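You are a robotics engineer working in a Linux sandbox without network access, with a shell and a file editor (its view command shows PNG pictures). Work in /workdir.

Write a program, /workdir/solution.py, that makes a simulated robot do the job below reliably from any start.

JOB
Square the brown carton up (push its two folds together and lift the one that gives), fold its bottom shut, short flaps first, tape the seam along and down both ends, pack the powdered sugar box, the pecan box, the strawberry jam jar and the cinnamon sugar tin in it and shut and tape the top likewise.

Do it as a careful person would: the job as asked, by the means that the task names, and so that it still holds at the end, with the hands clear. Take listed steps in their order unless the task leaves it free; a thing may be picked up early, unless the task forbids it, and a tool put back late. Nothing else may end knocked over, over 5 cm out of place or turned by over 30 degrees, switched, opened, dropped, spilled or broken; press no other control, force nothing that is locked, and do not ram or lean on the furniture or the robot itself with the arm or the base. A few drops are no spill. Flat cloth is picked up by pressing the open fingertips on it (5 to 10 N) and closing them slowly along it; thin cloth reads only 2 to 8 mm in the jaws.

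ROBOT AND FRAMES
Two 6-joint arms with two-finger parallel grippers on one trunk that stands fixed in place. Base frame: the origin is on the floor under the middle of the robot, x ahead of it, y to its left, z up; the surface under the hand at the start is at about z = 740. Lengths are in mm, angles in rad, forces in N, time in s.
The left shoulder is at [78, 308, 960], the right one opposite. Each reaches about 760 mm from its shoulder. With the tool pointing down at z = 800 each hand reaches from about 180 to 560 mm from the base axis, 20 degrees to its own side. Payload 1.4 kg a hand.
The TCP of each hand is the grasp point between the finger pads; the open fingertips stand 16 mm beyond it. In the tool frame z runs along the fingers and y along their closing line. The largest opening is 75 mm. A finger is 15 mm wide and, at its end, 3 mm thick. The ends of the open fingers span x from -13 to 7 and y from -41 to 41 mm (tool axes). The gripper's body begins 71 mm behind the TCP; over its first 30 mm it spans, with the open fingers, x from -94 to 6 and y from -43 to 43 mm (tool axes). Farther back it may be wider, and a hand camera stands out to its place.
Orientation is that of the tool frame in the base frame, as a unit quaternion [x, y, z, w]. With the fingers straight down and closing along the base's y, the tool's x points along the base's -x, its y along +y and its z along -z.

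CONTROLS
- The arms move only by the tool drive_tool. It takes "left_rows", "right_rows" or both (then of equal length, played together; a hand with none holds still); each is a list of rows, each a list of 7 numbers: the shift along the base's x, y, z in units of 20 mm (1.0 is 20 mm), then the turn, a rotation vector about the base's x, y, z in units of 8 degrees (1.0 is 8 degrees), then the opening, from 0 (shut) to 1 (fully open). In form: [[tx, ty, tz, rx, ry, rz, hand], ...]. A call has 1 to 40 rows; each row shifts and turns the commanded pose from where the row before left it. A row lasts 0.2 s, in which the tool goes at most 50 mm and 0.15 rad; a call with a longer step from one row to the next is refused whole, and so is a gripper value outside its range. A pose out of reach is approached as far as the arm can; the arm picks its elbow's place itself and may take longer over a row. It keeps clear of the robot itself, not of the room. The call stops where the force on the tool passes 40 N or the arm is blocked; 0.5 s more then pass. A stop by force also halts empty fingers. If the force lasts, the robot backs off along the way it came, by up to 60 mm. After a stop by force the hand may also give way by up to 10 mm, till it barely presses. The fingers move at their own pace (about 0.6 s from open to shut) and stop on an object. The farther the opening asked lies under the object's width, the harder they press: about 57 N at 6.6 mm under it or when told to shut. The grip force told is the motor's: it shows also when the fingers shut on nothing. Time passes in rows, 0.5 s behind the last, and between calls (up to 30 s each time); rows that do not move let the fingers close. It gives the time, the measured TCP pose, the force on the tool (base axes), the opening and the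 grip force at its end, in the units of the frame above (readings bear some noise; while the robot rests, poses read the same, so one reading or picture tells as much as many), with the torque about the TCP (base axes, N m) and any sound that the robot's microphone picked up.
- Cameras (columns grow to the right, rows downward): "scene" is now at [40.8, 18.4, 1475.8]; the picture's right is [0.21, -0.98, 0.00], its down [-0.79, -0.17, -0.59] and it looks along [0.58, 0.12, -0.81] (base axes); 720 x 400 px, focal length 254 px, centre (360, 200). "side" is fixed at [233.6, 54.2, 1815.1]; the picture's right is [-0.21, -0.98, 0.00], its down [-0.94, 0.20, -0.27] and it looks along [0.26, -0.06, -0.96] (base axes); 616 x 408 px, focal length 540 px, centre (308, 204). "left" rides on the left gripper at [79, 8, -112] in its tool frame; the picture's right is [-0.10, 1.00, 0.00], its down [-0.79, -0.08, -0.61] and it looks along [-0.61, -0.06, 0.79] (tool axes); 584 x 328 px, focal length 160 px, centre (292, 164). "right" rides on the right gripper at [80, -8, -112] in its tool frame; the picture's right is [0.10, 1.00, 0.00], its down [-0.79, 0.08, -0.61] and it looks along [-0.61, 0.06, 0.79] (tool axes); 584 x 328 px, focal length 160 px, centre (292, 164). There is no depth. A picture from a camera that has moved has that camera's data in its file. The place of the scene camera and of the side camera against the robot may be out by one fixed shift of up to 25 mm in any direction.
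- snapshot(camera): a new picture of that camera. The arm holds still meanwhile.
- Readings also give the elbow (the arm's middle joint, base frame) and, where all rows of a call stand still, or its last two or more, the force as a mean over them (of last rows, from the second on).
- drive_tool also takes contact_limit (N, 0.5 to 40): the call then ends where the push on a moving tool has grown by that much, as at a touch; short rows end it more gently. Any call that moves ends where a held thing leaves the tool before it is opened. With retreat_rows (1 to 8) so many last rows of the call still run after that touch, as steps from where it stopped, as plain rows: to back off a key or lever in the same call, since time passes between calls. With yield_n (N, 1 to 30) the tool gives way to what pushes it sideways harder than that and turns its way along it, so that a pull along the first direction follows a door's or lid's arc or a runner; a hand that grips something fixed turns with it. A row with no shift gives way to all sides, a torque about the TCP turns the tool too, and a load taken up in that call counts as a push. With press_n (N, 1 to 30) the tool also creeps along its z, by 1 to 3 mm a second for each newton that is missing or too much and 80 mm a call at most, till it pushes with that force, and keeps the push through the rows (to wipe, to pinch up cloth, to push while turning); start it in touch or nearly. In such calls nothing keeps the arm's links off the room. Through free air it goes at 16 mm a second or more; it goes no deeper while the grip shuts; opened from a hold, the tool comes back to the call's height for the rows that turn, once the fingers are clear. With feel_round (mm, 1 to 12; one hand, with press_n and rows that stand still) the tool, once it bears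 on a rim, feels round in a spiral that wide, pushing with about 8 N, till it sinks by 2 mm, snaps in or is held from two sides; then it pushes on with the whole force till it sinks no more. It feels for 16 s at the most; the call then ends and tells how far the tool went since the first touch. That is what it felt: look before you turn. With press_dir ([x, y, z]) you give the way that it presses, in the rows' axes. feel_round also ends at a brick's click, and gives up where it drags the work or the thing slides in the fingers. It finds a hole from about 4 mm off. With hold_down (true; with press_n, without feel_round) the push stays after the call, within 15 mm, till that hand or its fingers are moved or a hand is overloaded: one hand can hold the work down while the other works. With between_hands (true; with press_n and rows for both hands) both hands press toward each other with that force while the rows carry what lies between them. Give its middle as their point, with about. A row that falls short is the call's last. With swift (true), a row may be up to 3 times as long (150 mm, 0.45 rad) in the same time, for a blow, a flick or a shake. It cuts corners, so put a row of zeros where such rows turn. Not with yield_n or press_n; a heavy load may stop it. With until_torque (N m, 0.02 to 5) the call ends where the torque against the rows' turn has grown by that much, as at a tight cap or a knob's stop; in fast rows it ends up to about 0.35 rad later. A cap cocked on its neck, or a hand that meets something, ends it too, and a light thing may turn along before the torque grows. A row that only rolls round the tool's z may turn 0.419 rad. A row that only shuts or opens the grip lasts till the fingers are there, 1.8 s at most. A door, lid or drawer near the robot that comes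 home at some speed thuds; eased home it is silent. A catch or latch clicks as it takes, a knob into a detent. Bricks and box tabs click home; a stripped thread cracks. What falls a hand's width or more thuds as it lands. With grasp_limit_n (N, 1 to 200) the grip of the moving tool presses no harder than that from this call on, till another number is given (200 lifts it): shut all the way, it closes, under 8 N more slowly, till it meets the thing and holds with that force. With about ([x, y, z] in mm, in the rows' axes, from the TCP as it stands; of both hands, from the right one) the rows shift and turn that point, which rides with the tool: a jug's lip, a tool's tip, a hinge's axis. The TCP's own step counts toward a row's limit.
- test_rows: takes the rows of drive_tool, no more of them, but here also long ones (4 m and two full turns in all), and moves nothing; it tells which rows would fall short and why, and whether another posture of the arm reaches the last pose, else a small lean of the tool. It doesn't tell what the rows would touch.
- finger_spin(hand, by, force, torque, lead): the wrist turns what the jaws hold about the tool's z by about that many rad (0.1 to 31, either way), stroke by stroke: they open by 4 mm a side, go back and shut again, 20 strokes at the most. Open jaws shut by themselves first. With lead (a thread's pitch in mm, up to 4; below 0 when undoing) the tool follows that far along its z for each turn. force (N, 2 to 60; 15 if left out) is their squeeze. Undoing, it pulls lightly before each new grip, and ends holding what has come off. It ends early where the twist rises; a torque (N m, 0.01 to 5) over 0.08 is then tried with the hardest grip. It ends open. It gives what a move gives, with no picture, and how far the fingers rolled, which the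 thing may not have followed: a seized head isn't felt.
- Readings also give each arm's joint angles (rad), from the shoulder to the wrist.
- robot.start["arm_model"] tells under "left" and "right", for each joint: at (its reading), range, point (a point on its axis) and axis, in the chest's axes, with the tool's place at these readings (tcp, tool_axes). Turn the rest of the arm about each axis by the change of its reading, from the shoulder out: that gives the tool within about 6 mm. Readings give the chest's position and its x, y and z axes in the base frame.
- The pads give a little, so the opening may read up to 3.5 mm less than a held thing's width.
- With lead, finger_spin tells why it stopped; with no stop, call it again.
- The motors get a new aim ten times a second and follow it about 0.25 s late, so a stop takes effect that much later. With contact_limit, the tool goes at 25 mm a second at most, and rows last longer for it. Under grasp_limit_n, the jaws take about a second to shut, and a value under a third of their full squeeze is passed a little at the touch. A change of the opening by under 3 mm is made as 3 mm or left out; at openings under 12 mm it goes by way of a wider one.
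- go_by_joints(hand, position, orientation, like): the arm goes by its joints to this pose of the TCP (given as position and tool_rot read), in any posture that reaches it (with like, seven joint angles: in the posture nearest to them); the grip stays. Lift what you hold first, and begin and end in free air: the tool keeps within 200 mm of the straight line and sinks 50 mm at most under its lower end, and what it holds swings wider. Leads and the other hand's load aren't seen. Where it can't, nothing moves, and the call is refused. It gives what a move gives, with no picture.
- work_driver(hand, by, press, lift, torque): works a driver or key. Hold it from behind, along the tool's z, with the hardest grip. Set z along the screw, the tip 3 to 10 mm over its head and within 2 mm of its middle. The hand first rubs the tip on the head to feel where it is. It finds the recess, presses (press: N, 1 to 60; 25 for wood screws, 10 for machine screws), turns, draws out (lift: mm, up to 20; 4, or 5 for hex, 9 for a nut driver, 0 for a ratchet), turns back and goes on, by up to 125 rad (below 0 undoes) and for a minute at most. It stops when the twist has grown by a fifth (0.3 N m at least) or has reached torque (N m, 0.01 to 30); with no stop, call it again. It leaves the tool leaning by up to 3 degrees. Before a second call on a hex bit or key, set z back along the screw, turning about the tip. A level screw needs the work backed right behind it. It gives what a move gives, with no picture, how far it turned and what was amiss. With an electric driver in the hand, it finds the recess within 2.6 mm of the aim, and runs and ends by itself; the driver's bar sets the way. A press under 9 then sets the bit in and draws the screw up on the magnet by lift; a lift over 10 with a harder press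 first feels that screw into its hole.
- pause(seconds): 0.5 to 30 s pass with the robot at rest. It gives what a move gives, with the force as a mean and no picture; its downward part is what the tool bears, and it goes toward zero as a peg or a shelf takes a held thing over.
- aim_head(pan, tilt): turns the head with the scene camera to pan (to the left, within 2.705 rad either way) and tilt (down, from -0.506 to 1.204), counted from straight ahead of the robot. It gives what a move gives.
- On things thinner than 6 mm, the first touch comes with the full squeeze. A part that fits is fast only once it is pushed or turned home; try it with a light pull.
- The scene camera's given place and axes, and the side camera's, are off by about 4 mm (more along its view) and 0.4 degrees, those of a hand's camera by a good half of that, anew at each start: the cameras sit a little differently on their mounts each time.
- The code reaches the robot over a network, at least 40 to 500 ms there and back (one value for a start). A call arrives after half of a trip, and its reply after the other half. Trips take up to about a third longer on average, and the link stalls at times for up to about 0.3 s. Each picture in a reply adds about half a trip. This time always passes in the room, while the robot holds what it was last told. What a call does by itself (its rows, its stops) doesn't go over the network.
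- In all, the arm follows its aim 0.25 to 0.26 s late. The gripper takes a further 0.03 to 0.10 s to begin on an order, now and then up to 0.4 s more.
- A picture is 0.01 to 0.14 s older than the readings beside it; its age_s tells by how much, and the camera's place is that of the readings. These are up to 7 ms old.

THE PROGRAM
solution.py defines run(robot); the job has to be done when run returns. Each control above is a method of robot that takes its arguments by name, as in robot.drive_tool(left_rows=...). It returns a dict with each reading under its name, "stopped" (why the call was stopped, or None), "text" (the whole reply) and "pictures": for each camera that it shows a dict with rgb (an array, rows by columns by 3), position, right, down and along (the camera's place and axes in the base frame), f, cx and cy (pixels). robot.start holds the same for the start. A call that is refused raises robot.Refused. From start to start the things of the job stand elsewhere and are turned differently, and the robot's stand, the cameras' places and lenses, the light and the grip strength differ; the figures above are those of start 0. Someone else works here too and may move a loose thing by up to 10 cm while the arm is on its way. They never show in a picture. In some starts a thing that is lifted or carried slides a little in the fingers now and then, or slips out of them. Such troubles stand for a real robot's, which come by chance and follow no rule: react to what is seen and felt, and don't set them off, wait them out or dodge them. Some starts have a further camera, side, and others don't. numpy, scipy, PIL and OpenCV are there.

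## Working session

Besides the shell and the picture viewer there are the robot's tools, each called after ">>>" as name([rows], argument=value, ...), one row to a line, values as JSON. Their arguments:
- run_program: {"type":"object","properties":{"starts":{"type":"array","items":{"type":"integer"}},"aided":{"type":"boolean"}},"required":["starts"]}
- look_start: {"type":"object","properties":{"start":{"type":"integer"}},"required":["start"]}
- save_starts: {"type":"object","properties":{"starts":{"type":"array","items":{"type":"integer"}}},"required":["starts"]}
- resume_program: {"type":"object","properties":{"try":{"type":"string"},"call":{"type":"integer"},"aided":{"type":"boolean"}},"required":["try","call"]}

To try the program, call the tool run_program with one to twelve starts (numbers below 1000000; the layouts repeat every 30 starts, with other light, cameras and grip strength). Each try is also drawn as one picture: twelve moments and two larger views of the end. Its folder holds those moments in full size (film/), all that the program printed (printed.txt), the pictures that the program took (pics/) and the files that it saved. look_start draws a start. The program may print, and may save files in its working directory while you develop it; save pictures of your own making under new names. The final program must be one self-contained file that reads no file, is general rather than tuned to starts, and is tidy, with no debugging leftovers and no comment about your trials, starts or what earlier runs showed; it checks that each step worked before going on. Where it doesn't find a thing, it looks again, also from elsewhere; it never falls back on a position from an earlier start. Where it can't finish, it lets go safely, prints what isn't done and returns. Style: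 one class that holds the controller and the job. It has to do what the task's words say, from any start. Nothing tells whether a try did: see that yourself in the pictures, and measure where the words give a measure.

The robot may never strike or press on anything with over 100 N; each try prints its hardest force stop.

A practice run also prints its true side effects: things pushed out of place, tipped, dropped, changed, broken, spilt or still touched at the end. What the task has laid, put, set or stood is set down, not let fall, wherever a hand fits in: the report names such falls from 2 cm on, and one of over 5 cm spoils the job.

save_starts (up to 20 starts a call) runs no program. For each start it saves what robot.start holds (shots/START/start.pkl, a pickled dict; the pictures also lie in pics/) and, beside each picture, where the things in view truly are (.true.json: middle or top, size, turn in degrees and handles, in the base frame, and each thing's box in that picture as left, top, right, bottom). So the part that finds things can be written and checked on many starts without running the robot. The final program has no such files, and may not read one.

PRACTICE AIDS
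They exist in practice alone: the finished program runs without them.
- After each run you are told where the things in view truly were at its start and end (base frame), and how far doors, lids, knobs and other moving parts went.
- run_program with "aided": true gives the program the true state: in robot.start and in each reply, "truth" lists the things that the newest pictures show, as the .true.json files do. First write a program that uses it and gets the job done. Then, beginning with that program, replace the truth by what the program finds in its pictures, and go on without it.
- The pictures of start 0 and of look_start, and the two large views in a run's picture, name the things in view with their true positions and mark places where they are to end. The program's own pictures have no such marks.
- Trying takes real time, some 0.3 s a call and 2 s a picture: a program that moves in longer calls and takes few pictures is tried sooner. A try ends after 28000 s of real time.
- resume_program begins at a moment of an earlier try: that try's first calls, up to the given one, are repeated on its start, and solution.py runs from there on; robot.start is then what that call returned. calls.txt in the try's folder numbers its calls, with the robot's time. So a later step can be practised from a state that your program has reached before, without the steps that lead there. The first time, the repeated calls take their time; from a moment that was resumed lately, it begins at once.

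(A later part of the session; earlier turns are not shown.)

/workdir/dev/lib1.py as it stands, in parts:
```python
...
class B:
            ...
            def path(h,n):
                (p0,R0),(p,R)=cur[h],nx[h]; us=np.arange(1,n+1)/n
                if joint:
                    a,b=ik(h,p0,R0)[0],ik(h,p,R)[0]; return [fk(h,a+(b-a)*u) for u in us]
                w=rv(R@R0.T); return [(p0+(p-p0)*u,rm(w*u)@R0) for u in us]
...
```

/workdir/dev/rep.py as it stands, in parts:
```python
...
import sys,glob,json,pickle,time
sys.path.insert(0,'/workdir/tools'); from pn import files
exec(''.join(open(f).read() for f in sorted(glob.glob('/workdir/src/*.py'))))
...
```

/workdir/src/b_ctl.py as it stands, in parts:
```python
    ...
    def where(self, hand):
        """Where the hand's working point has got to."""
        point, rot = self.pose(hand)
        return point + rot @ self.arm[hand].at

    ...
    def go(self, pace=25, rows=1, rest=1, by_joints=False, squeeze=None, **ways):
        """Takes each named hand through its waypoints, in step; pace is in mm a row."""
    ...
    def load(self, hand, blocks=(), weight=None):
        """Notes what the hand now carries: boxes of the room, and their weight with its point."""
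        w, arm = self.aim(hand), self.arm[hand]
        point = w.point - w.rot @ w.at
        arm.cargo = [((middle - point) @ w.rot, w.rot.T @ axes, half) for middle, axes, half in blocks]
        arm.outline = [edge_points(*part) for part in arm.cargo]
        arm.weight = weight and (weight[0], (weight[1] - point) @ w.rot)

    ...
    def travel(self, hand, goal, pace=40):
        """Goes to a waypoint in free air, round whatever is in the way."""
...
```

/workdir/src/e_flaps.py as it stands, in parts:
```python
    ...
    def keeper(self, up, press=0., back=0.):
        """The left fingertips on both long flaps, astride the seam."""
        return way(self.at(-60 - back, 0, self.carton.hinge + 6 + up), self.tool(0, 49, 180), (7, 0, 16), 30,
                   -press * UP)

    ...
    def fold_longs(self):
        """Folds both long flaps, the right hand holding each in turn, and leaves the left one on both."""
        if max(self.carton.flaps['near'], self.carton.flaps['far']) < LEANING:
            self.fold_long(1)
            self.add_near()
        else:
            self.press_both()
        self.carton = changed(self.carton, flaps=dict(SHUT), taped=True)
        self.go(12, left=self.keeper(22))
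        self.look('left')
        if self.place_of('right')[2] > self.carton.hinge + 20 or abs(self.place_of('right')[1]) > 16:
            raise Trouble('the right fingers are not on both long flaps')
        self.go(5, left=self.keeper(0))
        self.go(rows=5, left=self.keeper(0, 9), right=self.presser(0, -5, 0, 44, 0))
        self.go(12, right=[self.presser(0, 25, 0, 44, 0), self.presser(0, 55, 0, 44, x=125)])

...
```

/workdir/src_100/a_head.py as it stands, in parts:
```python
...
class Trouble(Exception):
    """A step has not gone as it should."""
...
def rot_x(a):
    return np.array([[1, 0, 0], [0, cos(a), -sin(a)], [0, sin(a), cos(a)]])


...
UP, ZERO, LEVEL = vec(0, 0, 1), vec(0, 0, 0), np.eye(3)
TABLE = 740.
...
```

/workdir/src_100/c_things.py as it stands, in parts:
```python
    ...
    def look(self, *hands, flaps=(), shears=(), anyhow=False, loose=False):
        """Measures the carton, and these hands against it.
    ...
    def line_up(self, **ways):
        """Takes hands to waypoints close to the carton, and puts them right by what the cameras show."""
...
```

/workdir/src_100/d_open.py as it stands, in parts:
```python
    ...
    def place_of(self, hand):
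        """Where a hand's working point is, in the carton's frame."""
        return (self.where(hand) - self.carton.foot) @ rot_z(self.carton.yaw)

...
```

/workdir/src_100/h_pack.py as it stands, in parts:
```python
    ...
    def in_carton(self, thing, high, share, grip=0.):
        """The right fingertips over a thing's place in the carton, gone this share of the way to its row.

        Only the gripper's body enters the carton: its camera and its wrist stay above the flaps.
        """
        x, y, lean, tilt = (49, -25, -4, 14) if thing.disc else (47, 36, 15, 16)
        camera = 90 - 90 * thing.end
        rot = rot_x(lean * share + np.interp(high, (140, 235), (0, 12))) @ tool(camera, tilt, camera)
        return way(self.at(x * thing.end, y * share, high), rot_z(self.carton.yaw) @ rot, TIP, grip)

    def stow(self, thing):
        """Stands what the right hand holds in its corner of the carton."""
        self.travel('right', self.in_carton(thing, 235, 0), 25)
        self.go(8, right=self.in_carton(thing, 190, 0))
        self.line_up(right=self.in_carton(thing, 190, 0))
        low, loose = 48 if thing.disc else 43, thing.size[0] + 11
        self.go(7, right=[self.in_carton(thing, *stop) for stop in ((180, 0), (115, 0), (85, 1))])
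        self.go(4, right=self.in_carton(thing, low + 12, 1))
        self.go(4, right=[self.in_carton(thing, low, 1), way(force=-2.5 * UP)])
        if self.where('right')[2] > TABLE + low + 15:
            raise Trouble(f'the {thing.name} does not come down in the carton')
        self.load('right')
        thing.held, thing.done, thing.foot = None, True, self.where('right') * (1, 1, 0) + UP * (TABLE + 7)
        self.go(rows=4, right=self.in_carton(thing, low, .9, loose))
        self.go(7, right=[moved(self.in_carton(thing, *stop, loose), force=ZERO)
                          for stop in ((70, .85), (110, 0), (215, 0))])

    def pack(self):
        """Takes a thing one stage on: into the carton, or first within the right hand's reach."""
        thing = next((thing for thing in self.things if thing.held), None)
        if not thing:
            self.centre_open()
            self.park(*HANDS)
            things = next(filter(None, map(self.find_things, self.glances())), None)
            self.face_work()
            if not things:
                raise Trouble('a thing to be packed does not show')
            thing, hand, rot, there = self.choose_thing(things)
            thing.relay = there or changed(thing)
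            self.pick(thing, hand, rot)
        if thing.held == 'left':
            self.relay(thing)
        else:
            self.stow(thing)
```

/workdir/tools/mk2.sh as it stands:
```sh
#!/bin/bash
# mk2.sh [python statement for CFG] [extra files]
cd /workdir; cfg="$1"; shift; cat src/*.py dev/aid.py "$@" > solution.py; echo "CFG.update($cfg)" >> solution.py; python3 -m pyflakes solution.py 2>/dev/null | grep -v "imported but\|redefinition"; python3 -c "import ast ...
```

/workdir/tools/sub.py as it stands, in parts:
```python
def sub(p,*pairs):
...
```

```bash
cd /workdir; cat > /tmp/e.py <<'E'
import sys; sys.path.insert(0,'/workdir/tools')
from sub import sub
sub('src/e_flaps.py',("left=self.keeper(0, 9)","left=self.keeper(0, 7.2)"))
sub('src/h_pack.py',
("rot = rot_x(lean * share + np","rot = rot_x(lean * share ** 2 + np"),
(("        self.travel('right', self.in_carton(thing, 235, 0), 25)","    def pack(self):"),
'''        self.travel('right', self.in_carton(thing, 235, 0), 25)
        self.look()
        self.go(8, right=[self.in_carton(thing, high, 0) for high in (235, 190)])
        self.line_up(right=self.in_carton(thing, 190, 0))
        low, loose = (47.5 if thing.disc else 40) - 3.5 * thing.end, thing.size[0] + 11
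        self.go(7, right=[self.in_carton(thing, *stop) for stop in ((180, 0), (115, 0), (85, 1))])
        for share in (1, 1.35 if thing.disc else 1.15):
            self.go(4, right=[self.in_carton(thing, high, share) for high in (68, low)])
            if self.place_of('right')[2] < low + 12:
                break
        else:
            self.go(7, right=[self.in_carton(thing, *stop) for stop in ((85, 1), (115, 0), (180, 0))])
            raise Trouble(f'the {thing.name} does not come down in the carton')
        self.load('right')
        thing.held, thing.done, thing.foot = None, True, self.where('right') * (1, 1, 0) + UP * (TABLE + 7)
        self.go(rows=4, right=self.in_carton(thing, low, share - .07, loose))
        self.go(7, right=[self.in_carton(thing, *stop, loose) for stop in ((70, .85), (110, 0), (215, 0))])

    def pack(self):'''))
E
cat tools/sub.py; python3 /tmp/e.py; sed -n '/def stow/,/def pack/p' src/h_pack.py; cat src/c_things.py
```

```text
def sub(p,*pairs):
    p='/workdir/'+(p if '/' in p else 'src/'+p); s=open(p).read()
    for a,b in pairs:
        if isinstance(a,tuple):
            assert s.count(a[0])==1,(p,a,s.count(a[0])); i=s.index(a[0]); j=s.index(a[1],i+1) if a[1] else len(s); s=s[:i]+b+s[j:]
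        else:
            assert s.count(a)==1,(p,a,s.count(a)); s=s.replace(a,b)
    open(p,'w').write(s)
    def stow(self, thing):
        """Stands what the right hand holds in its corner of the carton."""
        self.travel('right', self.in_carton(thing, 235, 0), 25)
        self.look()
        self.go(8, right=[self.in_carton(thing, high, 0) for high in (235, 190)])
        self.line_up(right=self.in_carton(thing, 190, 0))
        low, loose = (47.5 if thing.disc else 40) - 3.5 * thing.end, thing.size[0] + 11
        self.go(7, right=[self.in_carton(thing, *stop) for stop in ((180, 0), (115, 0), (85, 1))])
        for share in (1, 1.35 if thing.disc else 1.15):
            self.go(4, right=[self.in_carton(thing, high, share) for high in (68, low)])
            if self.place_of('right')[2] < low + 12:
                break
        else:
            self.go(7, right=[self.in_carton(thing, *stop) for stop in ((85, 1), (115, 0), (180, 0))])
            raise Trouble(f'the {thing.name} does not come down in the carton')
        self.load('right')
        thing.held, thing.done, thing.foot = None, True, self.where('right') * (1, 1, 0) + UP * (TABLE + 7)
        self.go(rows=4, right=self.in_carton(thing, low, share - .07, loose))
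        self.go(7, right=[self.in_carton(thing, *stop, loose) for stop in ((70, .85), (110, 0), (215, 0))])

    def pack(self):    def pack(self):

    # ------------------------------------------------------------------ seeing the carton

    @staticmethod
    def carton_values(carton):
        return vec(*carton.foot[:2], carton.yaw, carton.shear, 0, 0, 0, *carton.flaps.values(), *carton.under.values())

    @staticmethod
    def carton_from(carton, values):
        return changed(carton, foot=vec(*values[:2], TABLE), yaw=values[2], shear=values[3] if values[3] > 8 else FLAT,
                       flaps=dict(zip(SIDES, values[7:11])))

    @staticmethod
    def carton_plates(carton, values):
        """The carton's faces for (x, y, yaw, shear, rise, two tilts, four flaps, the four at the other end)."""
        axes, shear = rot_z(values[2]), values[3]
        if carton.hinge:
            middle = vec(*values[:2], TABLE + carton.hinge - 51.5)
        else:
            middle, axes = vec(*values[:2], TABLE) + axes @ vec(70 * cos(shear), 0, CARD + 70 * sin(shear)), axes @ rot_x(90)
        upper, lower = dict(zip(SIDES, values[7:11])), dict(zip(SIDES, values[11:]))
        plates = tube_plates(middle, axes, shear, upper, lower, carton.shear == FLAT)
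        return shifted(plates, middle, vec(0, 0, *values[4:7], 0))

    @staticmethod
    def carton_spread(carton, shift, loose):
        """How far each of the carton's values may be off; a loose carton may hang askew in a hand."""
        flat = carton.shear == FLAT
        flaps = [.5 if flat or carton.taped else 4 if carton.hinge else 2] * 4
        under = [.5 if flat or carton.under['near'] > 45 else 2.5] * 4
        return vec(shift, shift, shift / 2.5, 0.3 if flat else 3, *vec(1, .4, .4) * (6 if loose else 1), *flaps, *under)

    def track(self, view, carton, shift, loose=False):
        """Fits the carton to one picture; tells the fit, with the carton that it gives."""
        fit = self.fit(view, lambda values: self.carton_plates(carton, values), self.carton_values(carton),
                       np.diag(self.carton_spread(carton, shift, loose) ** 2), BROWN)
        fit.carton = self.carton_from(carton, fit.values)
        return fit

    def swing_flaps(self, view, carton, names):
        """The carton with each of these flaps at the angle where it best matches the picture."""
        def worth(option):
            marks = self.contours(view, self.carton_plates(option, self.carton_values(option)))
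            return (self.match(view, BROWN, 1, marks.pixels, marks.layer) - .25).sum()

        for name in names:
            now = carton.flaps[name]
            options = [changed(carton, flaps={**carton.flaps, name: angle})
                       for angle in (now, *range(-6, 125 if name in HANDS else 95, 6))]
            carton = max(options, key=lambda option: worth(option) - min(1.5, abs(option.flaps[name] - now) / 10))
        return carton

    def find_carton(self, view, shapes, middle, reach):
        """The best fit of any of these shapes, turned any way, within reach of a place."""
        rough = []
        for shape in shapes:
            rest = self.carton_values(shape)[3:]
            stand_out = self.scan(view, lambda v: self.carton_plates(shape, vec(*v, *rest)), 'card', middle, reach, -90, 180)
            grid = product(*(at + vec(-80, 0, 80) for at in middle[:2]), (-135, -90, -45, 0))
            for (x, y, yaw), shift in [(place.values, 8) for place in stand_out] + [(place, 40) for place in grid]:
                rough.append(self.track(view, changed(shape, foot=vec(x, y, TABLE), yaw=yaw), shift))
        rough.sort(key=lambda fit: (.4 - fit.share) * fit.points)
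        return max((self.track(view, fit.carton, 8) for fit in rough[:4]), key=lambda fit: fit.score)

    def other_shapes(self):
        """How else the carton may lie or stand at this point of the job."""
        def shape(hinge, flaps, under):
            return changed(self.carton, hinge=hinge, shear=88, flaps=flaps, under=under, taped=flaps is SHUT)

        if any(thing.done for thing in self.things):
            return []
        if not self.sealed:
            return [shape(0, STRAIGHT, STRAIGHT), shape(HINGE_INVERTED, STRAIGHT, STRAIGHT)]
        return [shape(0, STRAIGHT, SHUT), shape(HINGE_UPRIGHT, STRAIGHT, SHUT), shape(HINGE_INVERTED, SHUT, STRAIGHT)]

    def look(self, *hands, flaps=(), shears=(), anyhow=False, loose=False):
        """Measures the carton, and these hands against it.

        It may have other angles at these flaps, have one of these shears, or lie anyhow.
        """
        cameras = ['scene', *(hand for hand in hands if hand != self.gun.held)]
        views, old = [self.picture(camera) for camera in cameras], self.carton
        fit = max((self.track(views[0], changed(old, shear=shear), shift, loose)
                   for shear, shift in product((old.shear, *shears), (8, 30))), key=lambda fit: fit.score)
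        if flaps:
            fit = self.track(views[0], self.swing_flaps(views[0], fit.carton, flaps), 8, loose)
        if fit.share < (.6 if anyhow else .52):
            other = self.find_carton(views[0], [fit.carton, *self.other_shapes() * anyhow], old.foot, 140)
            fit = other if other.share > .5 and other.score > fit.score + 3 else fit
        if fit.share < .42 and fit.points > 40:
            raise Trouble('the carton does not show as it should')
        carton = fit.carton
        values, _ = self.measure(views, lambda values: self.carton_plates(carton, values),
                                 self.carton_values(carton), self.carton_spread(carton, 4, loose), BROWN)
        self.carton, self.views = self.carton_from(carton, values), dict(zip(cameras, views))
        if self.gun.held in hands:
            self.sight_roller(views[0])

    def look_at_flaps(self, **how):
        """Looks at the standing carton with no hand on it: long flaps that stay down are held by tape."""
        self.look(flaps=('near', 'far'), **how)
        flaps = self.carton.flaps
        taped = flaps['near'] + flaps['far'] > 140
        self.carton = changed(self.carton, taped=taped, flaps=dict(SHUT) if taped else flaps)

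    def carried(self, w, old):
        """A waypoint that was meant for the carton as it was thought to stand before."""
        turn = rot_z(self.carton.yaw - old.yaw)
        return changed(w, point=self.carton.foot + turn @ (w.point - old.foot), rot=turn @ w.rot)

    def line_up(self, **ways):
        """Takes hands to waypoints close to the carton, and puts them right by what the cameras show."""
        for hand, w in ways.items():
            if np.linalg.norm(self.aim(hand).point - w.point) > 45:
                self.travel(hand, w)
        for _ in range(3):
            old = self.carton
            self.go(10, **ways)
            self.settle(*ways)
            self.look(*ways)
            if np.linalg.norm(self.carton.foot - old.foot) > 30 or abs(self.carton.yaw - old.yaw) > 12:
                raise Trouble('the carton is not where it was')
            ways = {hand: self.carried(w, old) for hand, w in ways.items()}
            miss = max(np.linalg.norm(self.aim(hand).point - w.point) for hand, w in ways.items())
            if miss < 9:
                break
        if miss > 3:
            self.go(10, **ways)

    def tape_shows(self, camera, xs=(), end=0):
        """Whether tape shows on the seam at these places along it, and at three down an end wall.

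        Tape is redder than the card beside it; where it gleams, it is bluer as well.
        """
        view, top = self.views[camera], self.carton.hinge + 6
        points = np.array([self.at(x, 0, top) for x in xs]
                          + [self.at(104 * end, 0, top - down) for down in (11, 26, 42) if end])
        on, beside = (np.median([[self.read(channel, self.project(view, points + self.along(0, y, 0)))
                                  for channel in cv2.split(view.light)] for y in ys], 0)
                      for ys in ((-15, -9, 9, 15), (-48, -40, 40, 48)))
        red, green, blue = on - beside
        return (red - green + .75 * np.maximum(0, blue - green) > .045) & self.shows(view, points)

    # ------------------------------------------------------------------ seeing the other things

    def thing_plates(self, thing, foot, yaw):
        """What shows of a thing in its tint."""
        if thing is self.gun:
            return placed(GUN_RED, foot, rot_z(yaw))
        if thing.disc:
            return disc_plates(foot + UP * thing.size[2], thing.disc, True)
        return box_plates(*self.thing_block(changed(thing, foot=foot, yaw=yaw)))

    def find(self, view, thing, middle, reach, others=()):
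        """Looks for a thing near a place and apart from others, and notes where it is if it shows."""
        def build(values):
            return self.thing_plates(thing, vec(*values[:2], middle[2] + sum(values[3:])), values[2])

        best, values = .16, None
        for place in self.scan(view, build, thing.tint, middle, reach, thing.yaw, thing.period):
            fit = self.fit(view, build, vec(*place.values, 0), np.diag(np.square((5, 5, 4, 2.5))), thing.edges)
            apart = all(math.dist(fit.values[:2], other.foot[:2]) > 42 for other in others)
            worth = place.score * fit.share * fit.points / max(20, len(self.contours(view, build(fit.values), False).rim))
            if apart and worth > best:
                best, values = worth, fit.values
        if values is not None:
            thing.foot = vec(*values[:2], middle[2])
            thing.yaw += wrap(values[2] - thing.yaw, thing.period) if thing.period else 0
        return values is not None

    def look_at(self, thing, hand):
        """Measures a thing and the hand against it; tells how far it is from where it was thought to be."""
        def build(values):
            foot = vec(*values[:2], thing.foot[2])
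            plates = self.thing_plates(thing, foot, values[2])
            return np.vstack([plates, can_plates(foot, thing.size[0] / 2, thing.size[2] - .3)]) if thing.disc else plates

        self.settle(hand)
        view, old = self.picture(hand), vec(*thing.foot[:2], thing.yaw)
        near, far = (self.fit(view, lambda v: shifted(build(v[:3]), view.pivot, v[3:]), vec(*old, *np.zeros(6)),
                              np.diag(vec(shift, shift, 5, *HAND_DOUBT * 1.3) ** 2), thing.edges) for shift in (6, 30))
        start = far.values[:3] if far.score > near.score + 4 else old
        values, fits = self.measure([view], build, start, (6, 6, 4), thing.edges, .4)
        if not fits[hand].good:
            raise Trouble(f'the {thing.name} is not where it was')
        thing.foot, thing.yaw = vec(*values[:2], thing.foot[2]), values[2] * bool(thing.period)
        return math.dist(values[:2], old[:2])

    def gun_in_hand(self, hold):
        """The gun's origin and axes, for a pose of the right tool in the gun's own frame."""
        point, rot = self.pose('right')
        return point - rot @ hold.rot.T @ hold.point, rot @ hold.rot.T

    def check_hold(self):
        """Measures how the gun lies in the fingers; tells by how many degrees it has turned in them."""
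        def slid(move):
            return way(TAPING_HOLD.point + move[:3], turned(move[3:]) @ TAPING_HOLD.rot)

        hold = self.gun.hold
        start = vec(*(hold.point - TAPING_HOLD.point), *turn_of(hold.rot @ TAPING_HOLD.rot.T)) * (1, 0, 0, 0, 1, 0)
        fit = self.fit(self.picture('right', cargo=False), lambda move: placed(GUN_RED, *self.gun_in_hand(slid(move))),
                       start, np.diag(np.square((6, 2, 3, 1.5, 4, 1.5))), 'red')
        if fit.share > .5:
            self.gun.hold = slid(fit.values)
        return np.linalg.norm(turn_of(self.gun.hold.rot @ TAPING_HOLD.rot.T))

    def sight_roller(self, view):
        """Puts the right hand's place right by where the scene camera shows the gun, across its line of sight."""
        origin, axes = self.gun_in_hand(self.gun.hold)
        middle, roller = origin + axes @ vec(30, 0, 29), origin + axes @ ROLLER
        fit = self.fit(view, lambda move: shifted(placed(GUN_RED, origin, axes), middle, move),
                       np.zeros(6), np.diag(np.square((5, 5, 5, 2, 2, 2))), 'red')
        if fit.share > .5:
            miss = middle + fit.values[:3] + turned(fit.values[3:]) @ (roller - middle) - roller
            sight = unit(roller - view.place)
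            self.arm['right'].bias = self.arm['right'].bias + miss - sight * (miss @ sight)

    def find_edge(self, view):
        """The table's near edge: the last place, going out, that is much darker than its top."""
        points = np.array([[(x, y, TABLE) for y in range(-500, 301, 20)] for x in range(120, 460, 4)])
        red = np.quantile(self.read(view.light[..., 0], self.project(view, points)), .65, axis=1)
        return points[np.flatnonzero(red < red[-12:].mean() - .3).max(initial=0), 0, 0] + 4

    def find_things(self, view, reach=150):
        """Finds the tray and the things still to be packed, and tells which of these show."""
        tray = self.tray
        self.find(view, tray, *((vec(480, 130, TABLE), 280) if tray.foot is None else (tray.foot, reach)))
        found = []
        for thing in self.things if tray.foot is not None else ():
            middle = tray.foot + UP * 4 if thing.foot is None else thing.foot
            if not thing.done and not thing.held and self.find(view, thing, middle, reach, found):
                found.append(thing)
        return found

    def find_gun(self, middle, reach):
        """Looks for the tape gun near a place, from the right hand and then from the head."""
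        self.gun.seen = any(self.find(self.picture(camera), self.gun, middle, reach) for camera in ('right', 'scene'))
        return self.gun.seen

    def seek_gun(self):
        """Looks for the tape gun round where it last was, with the right hand at one place after another."""
        for lookout in (self.aside('right'), LOOKOUT, moved(LOOKOUT, vec(-70, -80, 0))):
            self.travel('right', lookout)
            if self.find_gun(self.gun.foot, 200):
                return
        raise Trouble('the tape gun does not show')

    def face_work(self, turn=GLANCES[0]):
        if np.abs(vec(*self.reply['head pan, tilt']) - turn).max() > .03:
            self.call('aim_head', pan=turn[0], tilt=turn[1])

    def glances(self):
        """Pictures of the table with the head turned the usual way, then other ways."""
        for turn in GLANCES:
            self.face_work(turn)
            yield self.picture('scene')

    def find_again(self):
        """Looks for the carton, however it may lie now."""
        self.face_work(GLANCES[(self.lost - 1) % 3])
        if self.carton.hinge:
            self.look_at_flaps(shears=() if self.sealed or self.folded else (55, 70, 85), anyhow=True)
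        else:
            self.look(shears=(FLAT, 20, 35, 50, 65, 78, 88), anyhow=True)
        self.face_work()
        self.lost = 0

    def survey(self):
        """Finds the table's edge, the flat carton, the tray with the things, and the tape gun."""
        flat = Record(foot=ZERO, yaw=-90, shear=FLAT, hinge=0, flaps=STRAIGHT, under=STRAIGHT, taped=False)
        for hand in HANDS:
            self.step(hand, UP * max(0, 970 - self.where(hand)[2]))
        self.go(40, by_joints=True, left=self.aside('left'), right=LOOKOUT)
        for view in self.glances():
            self.edge = self.edge or self.find_edge(view)
            fit = self.find_carton(view, [flat], vec(470, -230, TABLE), 240)
            self.carton = fit.carton if fit.share > .5 else self.carton
            self.find_things(view)
            self.find_gun(vec(490, -560, TABLE), 200)
            missing = [thing.name for thing in (self.tray, *self.things, self.gun) if thing.foot is None]
            if self.carton and not missing:
                self.face_work()
                return self.choose_spot()
        raise Trouble('nothing shows of the ' + ', '.join(missing or ['carton']))

    def show_carton(self, hand, roll):
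        """Has a hand, rolled so far, look at the flat carton; tells whether that gave a clear fit."""
        middle = self.at(70, 0, 130)
        out = unit((middle - self.arm[hand].base) * (1, 1, 0))
        heading = atan2(out[1], out[0])
        options = ((None, [way(middle - out * back, tool(heading, tilt, heading + roll), grip=OPEN)])
                   for back, tilt in product(range(30, 400, 30), (0, 15, 30, 44)))
        self.park(HANDS[hand == 'left'])
        self.travel(hand, self.choose(hand, options, self.room(), 0, 12)[2][0])
        self.look(hand)
        return self.views[hand].share > .55

    def calibrate(self):
        """Shows each hand the flat carton twice, to learn how far off the joints and the scene camera read."""
        for hand, rolls in (('right', (180, 105, 145, -120)), ('left', (-90, -150, 150, -120))):
            clear = 0
            for roll in rolls:
                clear += clear < 2 and self.show_carton(hand, roll)
        self.park(*HANDS)
        self.look()
        self.find_things(self.views['scene'], 60)
        self.find_gun(self.gun.foot, 60)
        self.choose_rest()
        self.calibrated = True
```

```bash
cd /workdir; sed -i 's/    def pack(self):    def pack(self):/    def pack(self):/' src/h_pack.py; cat src/f_tape.py src/g_flip.py; cp -r src src_102; tools/mk2.sh "bad=5"
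```

```text
    # ------------------------------------------------------------------ taping

    def on_gun(self, up, grip, **otherwise):
        """The right hand round the tape gun's handle, or so far over it."""
        gun = changed(self.gun, **otherwise)
        point = gun.foot + rot_z(gun.yaw) @ gun.hold.point + vec(-.08, .08, 1) * up
        return way(point, rot_z(gun.yaw) @ gun.hold.rot, grip=grip, force=ZERO)

    def aim_at_gun(self, holds, places):
        """Chooses a hold in which the arm can take the gun and bring it to some places (foot, yaw).

        The hand turns on the handle as far as the arm needs; the jaws will turn the gun along.
        """
        def option(turn, hold):
            twisted = changed(hold, rot=rot_z(turn) @ hold.rot)
            return (hold, twisted), [self.on_gun(70, OPEN, hold=twisted),
                                     *(self.on_gun(30, 0, hold=hold, foot=foot, yaw=yaw) for foot, yaw in places)]

        options = (option(*choice) for choice in product((0, -6, 6, -12, 12, -18, -24), holds))
        hold, self.gun.hold = self.choose('right', options, enough=9)[1]
        return hold

    def take_gun(self, holds, lift, *places):
        """Comes down over the gun's handle, looking twice, grips it and lifts it."""
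        gun = self.gun
        gun.seen, hold = False, self.aim_at_gun(holds, places)
        self.travel('right', self.on_gun(70, OPEN))
        if self.look_at(gun, 'right') > 45:
            raise Trouble('the tape gun has been moved')
        self.aim_at_gun([hold], ())
        self.go(12, right=[self.on_gun(70, OPEN), self.on_gun(40, OPEN)])
        if self.look_at(gun, 'right') > 25:
            raise Trouble('the tape gun has been moved')
        self.go(10, right=[self.on_gun(38, OPEN), self.on_gun(0, OPEN)])
        if gun.home is None:
            gun.home = self.arm['right'].q - self.arm['right'].offset, hold
        self.go(rows=5, right=way(grip=0), squeeze=200)
        if abs(self.width('right') - 22) > 6:
            raise Trouble('the right fingers have missed the tape gun')
        gun.held, gun.hold = 'right', hold
        gun.foot, gun.yaw = self.gun_place(self.aim('right').point, self.aim('right').rot, hold)
        axes = rot_z(gun.yaw)
        self.load('right', [block(gun.foot, axes, *part) for part in GUN_PARTS], (4.5, gun.foot + axes @ vec(20, -5, 25)))
        self.go(12, right=self.on_gun(lift, 0))

    @staticmethod
    def gun_place(point, rot, hold):
        """Where the gun lies (foot, yaw) when the tool has this pose on it."""
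        yaw = atan2(*(rot @ hold.rot.T)[1::-1, 0])
        return vec(*(point - rot_z(yaw) @ hold.point)[:2], TABLE), yaw

    def set_gun(self, place, lift):
        """Carries the gun to a place (foot, yaw) at this height, and sets it down."""
        self.gun.foot, self.gun.yaw = place
        if np.linalg.norm(self.aim('right').point - self.on_gun(lift, 0).point) > 190:
            self.travel('right', self.on_gun(130, 0), 30)
        self.go(12, right=[self.on_gun(lift, 0), self.on_gun(8, 0)])
        self.settle('right')
        self.go(3, right=self.on_gun(-2, 0))
        self.load('right')
        self.gun.held, self.gun.seen = None, True
        self.go(rows=3, right=self.on_gun(0, 0))
        self.go(rows=4, right=way(grip=OPEN))
        self.go(15, right=self.on_gun(110, OPEN))

    def move_gun(self, place):
        if not self.gun.held:
            self.take_gun(MOVING_HOLDS, 30, place)
        self.set_gun(place, 30)

    def choose_rest(self):
        """A place for the gun that is clear of the work, and turned so that the wrist can take it for taping."""
        x, y = self.gun.foot[:2]
        y = np.clip(np.clip(self.tray.foot[1] - 730, -715, -595), y - 150, y)
        foot = vec(min(np.clip(x, 470, 530), self.edge + 225, y + 1170), y, TABLE)
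        self.gun.rest = foot, atan2(foot[1] + 260, foot[0] - 100) + 62

    def gun_ready(self):
        """Whether the gun is in the hand, at its rest, or no longer needed."""
        gun = self.gun
        return (gun.held or self.sealed == 2
                or math.dist(gun.foot, gun.rest[0]) < 35 and abs(wrap(gun.yaw - gun.rest[1])) < 12)

    def ready_gun(self):
        self.move_gun(self.gun.rest)
        self.park('right')
        self.look()

    def return_gun(self):
        if self.gun.held:
            self.set_gun(self.gun.rest, 40)

    def put_gun_back(self):
        """Lays the gun where the arm first took it."""
        q, hold = self.gun.home
        self.move_gun(self.gun_place(*self.forward('right', q + self.arm['right'].offset)[:2], hold))
        self.gun.seen = False
        if self.look_at(self.gun, 'right') > 25:
            raise Trouble('the tape gun does not lie in its place')
        self.park(*HANDS)
        self.gun.done = self.gun.seen = True

    def on_seam(self, x, z, lean, push=0., press=0.):
        """The gun's roller in the seam's plane, z above the shut flaps, the handle leaning to the right."""
        axes, hold = frame(self.along(0, -1, 0), self.along(-sin(lean), 0, -cos(lean))), self.gun.hold
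        return way(self.at(x, self.veer + .6 * press, self.carton.hinge + 6 + z), axes @ hold.rot, (ROLLER - hold.point) @ hold.rot, 0,
                   self.along(push, 0, -press))

    def backstop(self, out=0., push=0.):
        """The left fingertips on the left end wall, across from the roller."""
        return way(self.at(-104 - out, 0, self.carton.hinge - 22), self.tool(0, 62, 180), TIP, 0,
                   self.along(push, 0, 0))

    def roll(self, pace, *stops, **others):
        """Takes the roller through stops in the seam's plane, and then measures where it has got to."""
        self.go(pace, right=[self.on_seam(*stop) for stop in stops], **others)
        self.look('right')
        self.veer = np.clip(self.veer - .7 * self.place_of('right')[1], -9, 9)

    def bring_gun(self, *stop, **others):
        """Brings the roller to a stop, with a new grip on the gun if it has turned in the fingers."""
        self.veer = 0
        for last in (False, True):
            if not self.gun.held:
                self.take_gun([TAPING_HOLD], 130)
            if np.linalg.norm(self.aim('right').point - self.on_seam(*stop).point) > 45:
                self.travel('right', self.on_seam(*stop), 30)
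            if self.check_hold() < 14 or last:
                return self.line_up(right=self.on_seam(*stop), **others)
            self.return_gun()

    def roll_seam(self, end, harder=0):
        """Rolls tape from the seam's right end; starts farther out, or presses harder, till it shows there."""
        self.look()
        x, press = 84 if self.tape_shows('scene', [93])[0] else 95, 6.5 + harder
        for _ in range(4):
            self.bring_gun(x, 34, 5)
            self.roll(3, (x, 11, 5), (x, 11, 5, 0, press))
            if self.place_of('right')[2] < self.carton.hinge + 6:
                raise Trouble('the roller has slipped off the carton')
            self.roll(4, (x, 11, 5, -1, press), ((x + end) / 2, 11, 5, -1, press))
            self.go(4, right=self.on_seam(end, 11, 5, -1, press))
            self.go(8, right=[self.on_seam(end, 11, 5), self.on_seam(end, 45, 5), self.on_seam(125, 60, 5)])
            self.look()
            inner, outer = self.tape_shows('scene', (76, 93))
            if inner and outer:
                return
            x, press, end = (x + 5, press, 60) if inner else (84 if outer else x, min(11, press + 2), end)
        raise Trouble('no tape shows on the end of the seam')

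    def roll_end(self, harder):
        """Rolls tape down the right end wall while the left hand backs the carton."""
        push, top, low = 6 + harder, -18 + harder, -50 - harder
        self.bring_gun(145, top, 10, left=self.backstop(40))
        self.roll(5, (122, top, 10), left=self.backstop(7))
        self.go(3, right=self.on_seam(115, top, 10), left=self.backstop())
        self.roll(4, (115, top, 10, -push / 2), (115, top, 10, -push),
                  left=[self.backstop(0, push / 2), self.backstop(0, push)])
        self.roll(3, (115, top + 2, 10, -push), (115, -34, 10, -push, 1))
        if self.place_of('right')[0] < 90:
            raise Trouble('the roller has slipped off the end wall')
        self.go(3, right=self.on_seam(115, low, 10, -push, 1))
        self.go(5, right=[self.on_seam(116, -47, 10), self.on_seam(135, -42, 10)],
                left=[self.backstop(), self.backstop(15)])
        self.go(12, right=[self.on_seam(135, 30, 7), self.on_seam(125, 60, 5)], left=self.backstop(60))

    def inspect_tape(self):
        """Whether there is tape on the left end, the seam's left and right part, and the right end."""
        options = ((None, [way(self.at(x, 55, self.carton.hinge + z), self.tool(heading, tilt, heading + 180), grip=OPEN)])
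                   for z, x, heading, tilt in product((-15, 15), (200, 185), (120, 100, 80), (22, 30, 38)))
        self.park('left')
        self.travel('right', self.choose('right', options, self.room(), 0, 25)[2][0])
        self.look('right')
        seam = self.tape_shows('scene', np.linspace(-93, 93, 12))
        return (self.tape_shows('scene', end=-1).all(), seam[:6].all(), seam[6:].all(),
                self.tape_shows('right', end=1).all())

    def tape_further(self):
        """Tapes what is bare on the right; when all is taped there, first turns the carton half round."""
        end = seam = False
        if not self.gun.held or self.astray(30, 9):
            self.return_gun()
            self.centre_shut()
            left_end, left, seam, end = self.inspect_tape()
            if left_end and left and seam and end:
                self.sealed, self.folded = self.sealed + 1, []
                return
            if seam and end:
                self.bring_to_spot(1)
                self.centre_shut()
                end, seam = left_end, left
        harder = max(0, self.attempt - 1) % 3 * 1.5
        if not end:
            self.roll_end(harder)
        if not seam:
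            self.roll_seam(-15, harder)
        self.return_gun()

    # ------------------------------------------------------------------ turning the carton over

    def on_ends(self, y, z, out=0., squeeze=0.):
        """A corner of a fingertip of each hand on the carton's end walls, so that it can swing between them."""
        back = rot_z(np.clip(self.spot.yaw - self.carton.yaw, -12, 12))
        rot = back @ frame(self.along(-.46, .66, -.6), self.along(.15, -.67, -.74))
        finger = -np.sign(rot[:, 1] @ self.along(1, 0, 0)) * (OPEN / 2 + 3)
        return dict(
            left=way(self.at(-104 - out, y, z), back @ self.tool(8, 56, 90), (-9, 0, 16), 0, self.along(squeeze, 0, 0)),
            right=way(self.at(104 + out, y, z), rot, (-9, finger, 16), OPEN, self.along(-squeeze, 0, 0)))

    def between(self, pace, *stages):
        self.go(pace, **{hand: [stage[hand] for stage in stages] for hand in HANDS})

    def on_walls(self, foot, facing, half, out=0., squeeze=0.):
        """A fingertip of each hand on opposite walls; the right one's wall looks toward `facing`."""
        swing, z = .32 * (facing - self.spot.yaw), self.carton.hinge - 20
        left, right = (foot + rot_z(facing) @ p for p in (vec(-half - out, -42, z), vec(half + out, 0, z - 8)))
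        line, heading = unit(right - left) * squeeze, self.spot.yaw + swing
        return dict(left=way(left, tool(heading, 53 + z / 7.5, heading + 180), TIP, 0, line),
                    right=way(right, tool(heading + 135, 33, heading - 45), TIP, 0, -line))

    def bring_to_spot(self, quarters):
        """Slides the shut carton onto the work spot between two fingertips, with a quarter turn or none."""
        carton, spot = self.carton, self.spot
        facing = spot.yaw - 90 * quarters + wrap(carton.yaw - spot.yaw, 90)
        half = 104 if abs(wrap(facing - carton.yaw, 180)) < 45 else 74
        self.line_up(**self.on_walls(carton.foot, facing, half, 26))
        carton = self.carton
        facing += wrap(carton.yaw - facing, 90)
        self.between(5, self.on_walls(carton.foot, facing, half))
        self.go(rows=4, **self.on_walls(carton.foot, facing, half, squeeze=4))
        self.between(7, *(self.on_walls(carton.foot + (spot.foot - carton.foot) * u, facing + (spot.yaw - facing) * u,
                                        half, squeeze=4) for u in np.linspace(0, 1, 2 + 6 * quarters)[1:]))
        self.carton = changed(carton, foot=spot.foot, yaw=carton.yaw + spot.yaw - facing)
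        foot, facing = spot.foot, spot.yaw
        for _ in range(2):
            self.look()
            shift, turn = spot.foot - self.carton.foot, wrap(spot.yaw - self.carton.yaw, 90)
            if 1 < np.linalg.norm(shift) / 14 + abs(turn) / 4 < 8:
                foot, facing = foot + shift, facing + 1.2 * turn
                self.between(4, self.on_walls(foot, facing, half, squeeze=4))
                self.carton = changed(self.carton, foot=spot.foot, yaw=self.carton.yaw + turn)
        self.let_go(left=rot_z(spot.yaw) @ vec(-40, 0, 10), right=rot_z(spot.yaw) @ vec(35, -35, 50))
        self.look()

    def centre_shut(self):
        """Brings the shut carton back to the work spot, lengthwise, if it has strayed."""
        for _ in range(4):
            self.carton.yaw = self.spot.yaw + wrap(self.carton.yaw - self.spot.yaw, 180)
            if not self.astray(20, 6):
                return
            self.bring_to_spot(int(abs(self.carton.yaw - self.spot.yaw) > 45))
        raise Trouble('the carton does not come to the work spot')

    def take_ends(self, y, z):
        for hand, w in self.on_ends(y - 25, z + 22, 36).items():
            self.travel(hand, w)
        self.between(15, self.on_ends(y, z, 25))
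        self.line_up(**self.on_ends(y, z, 25))
        self.between(5, self.on_ends(y, z))
        self.go(rows=6, **self.on_ends(y, z, squeeze=4.5))

    def leave_ends(self, y, z):
        self.go(rows=4, **self.on_ends(y, z))
        self.between(8, self.on_ends(y, z, 22), self.on_ends(-40, max(130, z), 35))
        self.park(*HANDS)

    def centre_open(self):
        """Slides the open carton back to the work spot if it has strayed."""
        z = self.carton.hinge - 30
        for _ in range(2):
            if not self.astray(20, 6):
                return
            if min(self.rate(hand, [w]) for hand, w in self.on_ends(0, z, 25).items()) < 6:
                self.bring_to_spot(0)
            else:
                self.take_ends(0, z)
                self.carton = changed(self.carton, foot=self.spot.foot, yaw=self.spot.yaw)
                self.between(4, self.on_ends(0, z, squeeze=4.5))
                self.leave_ends(0, z)
                self.look()

    def turn_over(self):
        """Lifts the carton below its middle, so that it swings over, and rolls it down on its edge."""
        if not self.carton.hinge:
            return self.stand_up()
        self.centre_shut()
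        self.take_ends(-22, 84)
        self.between(6, self.on_ends(-70, 158, squeeze=4.5))
        for stop in ((-66, 135), (-40, 130), (-10, 119), (22, 98)):
            self.between(4, self.on_ends(*stop, squeeze=4.5))
        self.carton = changed(self.carton, hinge=HINGE_UPRIGHT, flaps=STRAIGHT, under=SHUT, taped=False)
        self.leave_ends(22, 98)
        self.look(anyhow=True)
```

```bash
cd /workdir; tools/mk2.sh "bad=5,stop='long top'"; cat runs/100_start81/printed.txt | cut -c1-600
```

```text
Trouble with "fold the long bottom flaps": the carton does not show as it should
Trouble with "pack the things": the strawberry jam jar has been moved
Trouble with "pack the things": the cinnamon sugar tin does not come down in the carton
The carton is packed, and taped at both ends.
fith@0 meha@6 lata@22 sqca@39 stca@96 fosh@114 fosh@130 folo@144! fica@191 folo@192 tabo@250 tabo@293 tabo@415 tuca@419 path@441 path@457 path@484 path@501 path@532 path@553! fica@562 path@563 path@591! fica@623 path@624 fosh@637 fosh@677 folo@698 tato@775 tato@819 tato@911 puta@915 end@940 real 1244s cpu 125 | c 429,-224,57 yaw -60 th 92 
```

>>> resume_program(try="100_start81", call=441, aided=true)

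```text
start 81: the program ran to its end; ended at 1302 s after 213 calls; force stops 0; side effects: none; picture: runs/102_start81/film.png
truly, at the start (base frame, mm): brown carton middle [431.0, -176.0, 742.0], turned -63.0 degrees; powdered sugar box middle [359.0, 239.0, 762.0], turned -124.0 degrees; brown carton inside top [387.0, -199.0, 813.0], turned -63.0 degrees; pecan box middle [305.0, 159.0, 760.0], turned -124.0 degrees; strawberry jam jar middle [440.0, 184.0, 766.0], turned -124.0 degrees; cinnamon sugar tin middle [386.0, 104.0, 764.0], turned -124.0 degrees; brown carton left bottom flap middle [339.0, -189.0, 748.0], turned to 0.0 degrees (shut 90.0, open 0.0); brown carton front bottom flap middle [350.0, -218.0, 742.0], turned to 0.0 degrees (shut 90.0, open 0.0); brown carton left wall middle [417.0, -149.0, 748.0], turned to 2.0 degrees (shut 90.0, open 0.0); yellow napkin middle [436.0, 499.0, 764.0], its own corners [[403.0, 529.0, 741.0], [424.0, 381.0, 745.0], [465.0, 525.0, 799.0], [444.0, 623.0, 729.0]], 22% lying open; brown carton left top flap middle [495.0, -109.0, 748.0], turned to 0.0 degrees (shut 90.0, open 0.0); brown carton front top flap middle [512.0, -134.0, 742.0], turned to 0.0 degrees (shut 90.0, open 0.0); brown carton back bottom flap middle [414.0, -342.0, 751.0], turned to 0.0 degrees (shut 90.0, open 0.0); brown carton back wall middle [495.0, -300.0, 751.0], turned to 178.0 degrees (shut 90.0, open 0.0); toppings tray middle [371.0, 172.0, 746.0], turned -124.0 degrees; brown carton back top flap middle [576.0, -258.0, 751.0], turned to 0.0 degrees (shut 90.0, open 0.0)
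truly, at the end (base frame, mm): brown carton middle [372.0, -270.0, 798.0], turned 123.0 degrees; powdered sugar box middle [433.0, -163.0, 765.0], turned -150.0 degrees; brown carton inside top [432.0, -231.0, 748.0], turned 123.0 degrees; pecan box middle [488.0, -250.0, 763.0], turned 34.0 degrees; strawberry jam jar middle [394.0, -202.0, 770.0], turned 135.0 degrees; cinnamon sugar tin middle [442.0, -279.0, 768.0], turned -51.0 degrees; brown carton front top flap middle [372.0, -270.0, 890.0], turned to -0.8 degrees (shut 90.0, open 0.0); brown carton right top flap middle [396.0, -172.0, 854.0], turned to 83.3 degrees (shut 90.0, open 0.0); brown carton back top flap middle [491.0, -187.0, 889.0], turned to -1.1 degrees (shut 90.0, open 0.0); brown carton right wall middle [376.0, -143.0, 798.0], turned to 87.8 degrees (shut 90.0, open 0.0); brown carton left top flap middle [467.0, -285.0, 856.0], turned to 79.5 degrees (shut 90.0, open 0.0); brown carton back wall middle [490.0, -188.0, 797.0], turned to 92.2 degrees (shut 90.0, open 0.0); brown carton front bottom flap middle [402.0, -251.0, 742.0], turned to 89.6 degrees (shut 90.0, open 0.0); brown carton back bottom flap middle [460.0, -207.0, 742.0], turned to 89.6 degrees (shut 90.0, open 0.0); brown carton left wall middle [487.0, -314.0, 798.0], turned to 87.8 degrees (shut 90.0, open 0.0); yellow napkin middle [436.0, 499.0, 764.0], its own corners [[403.0, 529.0, 741.0], [424.0, 381.0, 745.0], [465.0, 525.0, 799.0], [444.0, 623.0, 729.0]], 22% lying open
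truly, parts that move: brown carton left bottom flap turns from 90 (shut) to 0 (open) degrees: 0 at the start, 0 to 156.4 on the way, 89.6 at the end; brown carton front bottom flap turns from 90 (shut) to 0 (open) degrees: 0 at the start, -2.5 to 90.3 on the way, 89.6 at the end; brown carton left wall turns from 90 (shut) to 0 (open) degrees: 2 at the start, 2 to 135 on the way, 87.8 at the end; brown carton left top flap turns from 90 (shut) to 0 (open) degrees: 0 at the start, -0.9 to 149.5 on the way, 79.5 at the end; brown carton front top flap turns from 90 (shut) to 0 (open) degrees: 0 at the start, -4.6 to 1.9 on the way, -0.8 at the end; brown carton back bottom flap turns from 90 (shut) to 0 (open) degrees: 0 at the start, -2.3 to 90.4 on the way, 89.6 at the end; brown carton back wall turns from 90 (shut) to 0 (open) degrees: 178 at the start, 45 to 178 on the way, 92.2 at the end; brown carton back top flap turns from 90 (shut) to 0 (open) degrees: 0 at the start, -3.7 to 5.9 on the way, -1.1 at the end
Trouble with "pack the things": the cinnamon sugar tin has been moved
path@441 path@457 path@486 path@518 path@535 path@565! fica@575 path@576 path@594 fosh@622 fosh@637 end@654 real 218s cpu 22 | c 431,-229,58 yaw -57 th 92 lT=80 rT=83
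```

```bash
cd /workdir; grep "stow:\(9\|1[0-9]\) \|pick:12\|TROUB" runs/102_start81/log.txt | cut -c1-170;  grep -B8 TROUB runs/102_start81/log.txt | cut -c1-170
```

```text
#450 pick:12 l(-455,163,28) e(0,0,-1) F(0,0,0) w49 sugar(-453,163,22) h4,36 | c 437,-234,58 yaw -60 th 92 
#473 pick:12 r(-219,53,24) e(1,-2,-1) F(0,0,-1) w49 sugar(-224,49,18) h0,36 | c 438,-234,58 yaw -60 th 92 
#484 stow:9 r(-48,36,48) e(-1,0,4) F(0,0,-2) w49 sugar(-59,35,48) h22,52 | c 442,-233,58 yaw -58 th 92 
#485 stow:17 r(-48,32,46) e(-1,-1,3) F(0,0,0) w61 sugar(-60,40,25) h7,37 | c 447,-232,58 yaw -56 th 92 
#486 stow:18 r(-51,-4,215) e(-4,-4,0) F(1,0,3) w61 sugar(-60,40,25) h7,37 | c 447,-232,58 yaw -56 th 92 
#503 pick:12 r(-408,88,24) e(1,0,-1) F(0,0,0) w47 pecan(-413,80,20) h4,32 | c 447,-232,58 yaw -56 th 92 
#516 stow:9 r(47,35,38) e(0,-1,2) F(0,0,-1) w47 pecan(40,31,41) h17,47 | c 447,-232,58 yaw -56 th 92 
#517 stow:17 r(45,29,35) e(-2,-4,-1) F(0,0,0) w59 pecan(41,34,23) h7,33 | c 448,-228,58 yaw -57 th 92 
#518 stow:18 r(43,-4,215) e(-4,-4,0) F(1,0,-1) w59 pecan(41,34,23) h7,33 | c 448,-228,58 yaw -57 th 92 
#528 pick:12 l(-356,227,37) e(0,2,0) F(0,0,-1) w48 jar(-353,225,26) h4,44 | c 448,-228,58 yaw -57 th 92 
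#550 pick:12 r(-217,57,34) e(0,1,1) F(0,0,-2) w48 jar(-221,55,22) h0,44 | c 448,-228,58 yaw -58 th 92 
#563 stow:9 r(-50,-24,53) e(-1,1,2) F(1,0,3) w48 jar(-49,-24,48) h25,47 | c 449,-228,59 yaw -57 th 92 
#564 stow:17 r(-48,-22,53) e(1,1,2) F(0,0,2) w61 jar(-47,-24,30) h7,45 | c 447,-230,58 yaw -57 th 92 bT=-4
#565 stow:18 r(-52,-4,216) e(-3,-4,1) F(1,0,1) w61 jar(-47,-24,30) h7,45 | c 446,-230,58 yaw -57 th 92 
!! TROUBLE the cinnamon sugar tin has been moved
#587 pick:12 l(-369,173,31) e(-1,1,-2) F(0,0,0) w54 tin(-367,172,24) h4,40 | c 447,-230,58 yaw -57 th 92 
#608 pick:12 r(-218,54,30) e(-1,3,1) F(0,0,0) w54 tin(-221,51,20) h0,40 | c 447,-230,58 yaw -57 th 92 
#620 stow:9 r(49,-21,47) e(0,5,3) F(0,-1,-1) w54 tin(41,-25,42) h20,44 | c 443,-231,58 yaw -56 th 92 
#621 stow:17 r(49,-18,45) e(0,5,1) F(0,-1,0) w66 tin(41,-26,27) h7,41 | c 438,-233,58 yaw -54 th 92 
#622 stow:18 r(44,-2,215) e(-5,-2,0) F(2,0,-3) w66 tin(40,-27,28) h7,41 | c 438,-233,58 yaw -54 th 92 
#562 stow:7 r(-52,-27,83) e(-3,-2,-2) F(1,0,3) w48 jar(-52,-27,77) h54,47 | c 448,-228,58 yaw -57 th 92 
#563 stow:9 r(-50,-24,53) e(-1,1,2) F(1,0,3) w48 jar(-49,-24,48) h25,47 | c 449,-228,59 yaw -57 th 92 
#564 stow:17 r(-48,-22,53) e(1,1,2) F(0,0,2) w61 jar(-47,-24,30) h7,45 | c 447,-230,58 yaw -57 th 92 bT=-4
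#565 stow:18 r(-52,-4,216) e(-3,-4,1) F(1,0,1) w61 jar(-47,-24,30) h7,45 | c 446,-230,58 yaw -57 th 92 
== pack the things 5 (call 565)
   chosen cinnamon sugar tin (390,104,744) right None of 1
#569 pick:5 r(-330,118,89) e(-8,-6,-4) F(3,0,5) w75 tin(-371,163,24) h4,40 | c 446,-230,58 yaw -57 th 92 
  #573 look_at cinna r71/61 d(7,-7,-7) (11,2,0)
!! TROUBLE the cinnamon sugar tin has been moved
```

```bash
cd /workdir; grep -h "Trouble\|While" runs/09[3-9]*/printed.txt runs/10*/printed.txt | sed 's/stopped in row [0-9]* //' | cut -c1-150 | sort | uniq -c | sort -rn | head -50; grep -l "lost what\|left the tool" runs/09*/printed.txt runs/10*/printed.txt; ls runs | awk -F_ '$1>=93' | wc -l
```

```text
     25 Trouble with "fold the long bottom flaps": the carton is not where it was
     12 Trouble with "lay the tape gun ready": the tape gun is not where it was
     11 While backing off: a pose is out of reach
     11 Trouble with "fold the long bottom flaps": the right hand cannot reach where it has to go
      6 Trouble with "fold the long bottom flaps": the left fingers have missed the flap
      5 Trouble with "fold the short bottom flaps": the right hand cannot reach where it has to go
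      5 Trouble with "fold the long bottom flaps": (right hand): the force on the tool passed its limit at 40 N 
      5 Trouble with "fold the long bottom flaps": (left hand): the arm was blocked (hand on something outside); the commanded pose is now the measured one
      4 Trouble with "tape the bottom": (right hand): the held thing left the tool; the commanded pose is now the measured one
      4 Trouble with "stand the carton up": the left fingers have missed the flap
      4 Trouble with "square the carton up": (right hand): the force on the tool passed its limit at 40 N 
      4 Trouble with "pack the things": the strawberry jam jar has been moved
      4 Trouble with "lay the tape gun ready": (right hand): the force on the tool passed its limit at 40 N 
      4 Trouble with "fold the long bottom flaps": a pose is out of reach
      3 Trouble with "square the carton up": (left hand): the force on the tool passed its limit at 40 N 
      3 Trouble with "square the carton up": (left hand): the arm was blocked (hand on something outside); the commanded pose is now the measured one
      3 Trouble with "pack the things": a thing to be packed does not show
      2 While backing off: (left hand): the force on the tool passed its limit at 40 N 
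      2 Trouble with "tape the bottom": the carton does not come to the work spot
      2 Trouble with "stand the carton up": a pose is out of reach
      2 Trouble with "pack the things": the strawberry jam jar is not where it was
      2 Trouble with "pack the things": the right hand has lost what it held
      2 Trouble with "pack the things": the powdered sugar box has been moved
      2 Trouble with "pack the things": the pecan box is not where it was
      2 Trouble with "pack the things": the fingers have missed the cinnamon sugar tin
      2 Trouble with "lay the tape gun ready": (right hand): the held thing left the tool; the commanded pose is now the measured one
      2 Trouble with "fold the short bottom flaps": (left hand): the force on the tool passed its limit at 40 N 
      2 Trouble with "fold the long top flaps": the carton does not show as it should
      2 Trouble with "find the carton again": the carton does not show as it should
      1 Trouble with "tape the bottom": the roller has slipped off the carton
      1 Trouble with "stand the carton up": the carton does not show as it should
      1 Trouble with "square the carton up": the carton does not show as it should
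      1 Trouble with "put the tape gun back": the tape gun is not where it was
      1 Trouble with "put the tape gun back": (right hand): the held thing left the tool; the commanded pose is now the measured one
      1 Trouble with "pack the things": the pecan box has been moved
      1 Trouble with "pack the things": the left hand has lost what it held
      1 Trouble with "pack the things": the fingers have missed the strawberry jam jar
      1 Trouble with "pack the things": the cinnamon sugar tin is not where it was
      1 Trouble with "pack the things": the cinnamon sugar tin has been moved
      1 Trouble with "pack the things": the cinnamon sugar tin does not come down in the carton
      1 Trouble with "pack the things": (left hand): the held thing left the tool; the commanded pose is now the measured one
      1 Trouble with "pack the things": (left hand): the arm was blocked (hand on something outside); the commanded pose is now the measured one
      1 Trouble with "lay the tape gun ready": the tape gun has been moved
      1 Trouble with "lay the tape gun ready": the right fingers have missed the tape gun
      1 Trouble with "lay the tape gun ready": a pose is out of reach
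      1 Trouble with "fold the short bottom flaps": the carton does not show as it should
      1 Trouble with "fold the long top flaps": the tape gun is not where it was
      1 Trouble with "fold the long top flaps": the long flaps have sprung open
      1 Trouble with "fold the long top flaps": (left hand): the arm was blocked; the commanded pose is now the measured one
      1 Trouble with "fold the long top flaps": (left hand): the arm was blocked (hand on the other arm); the commanded pose is now the measured one
runs/092_start33/printed.txt
runs/093_start38/printed.txt
runs/093_start44/printed.txt
runs/093_start47/printed.txt
runs/095_start37/printed.txt
runs/095_start43/printed.txt
runs/096_start64/printed.txt
runs/097_start49/printed.txt
runs/097_start68/printed.txt
45
```

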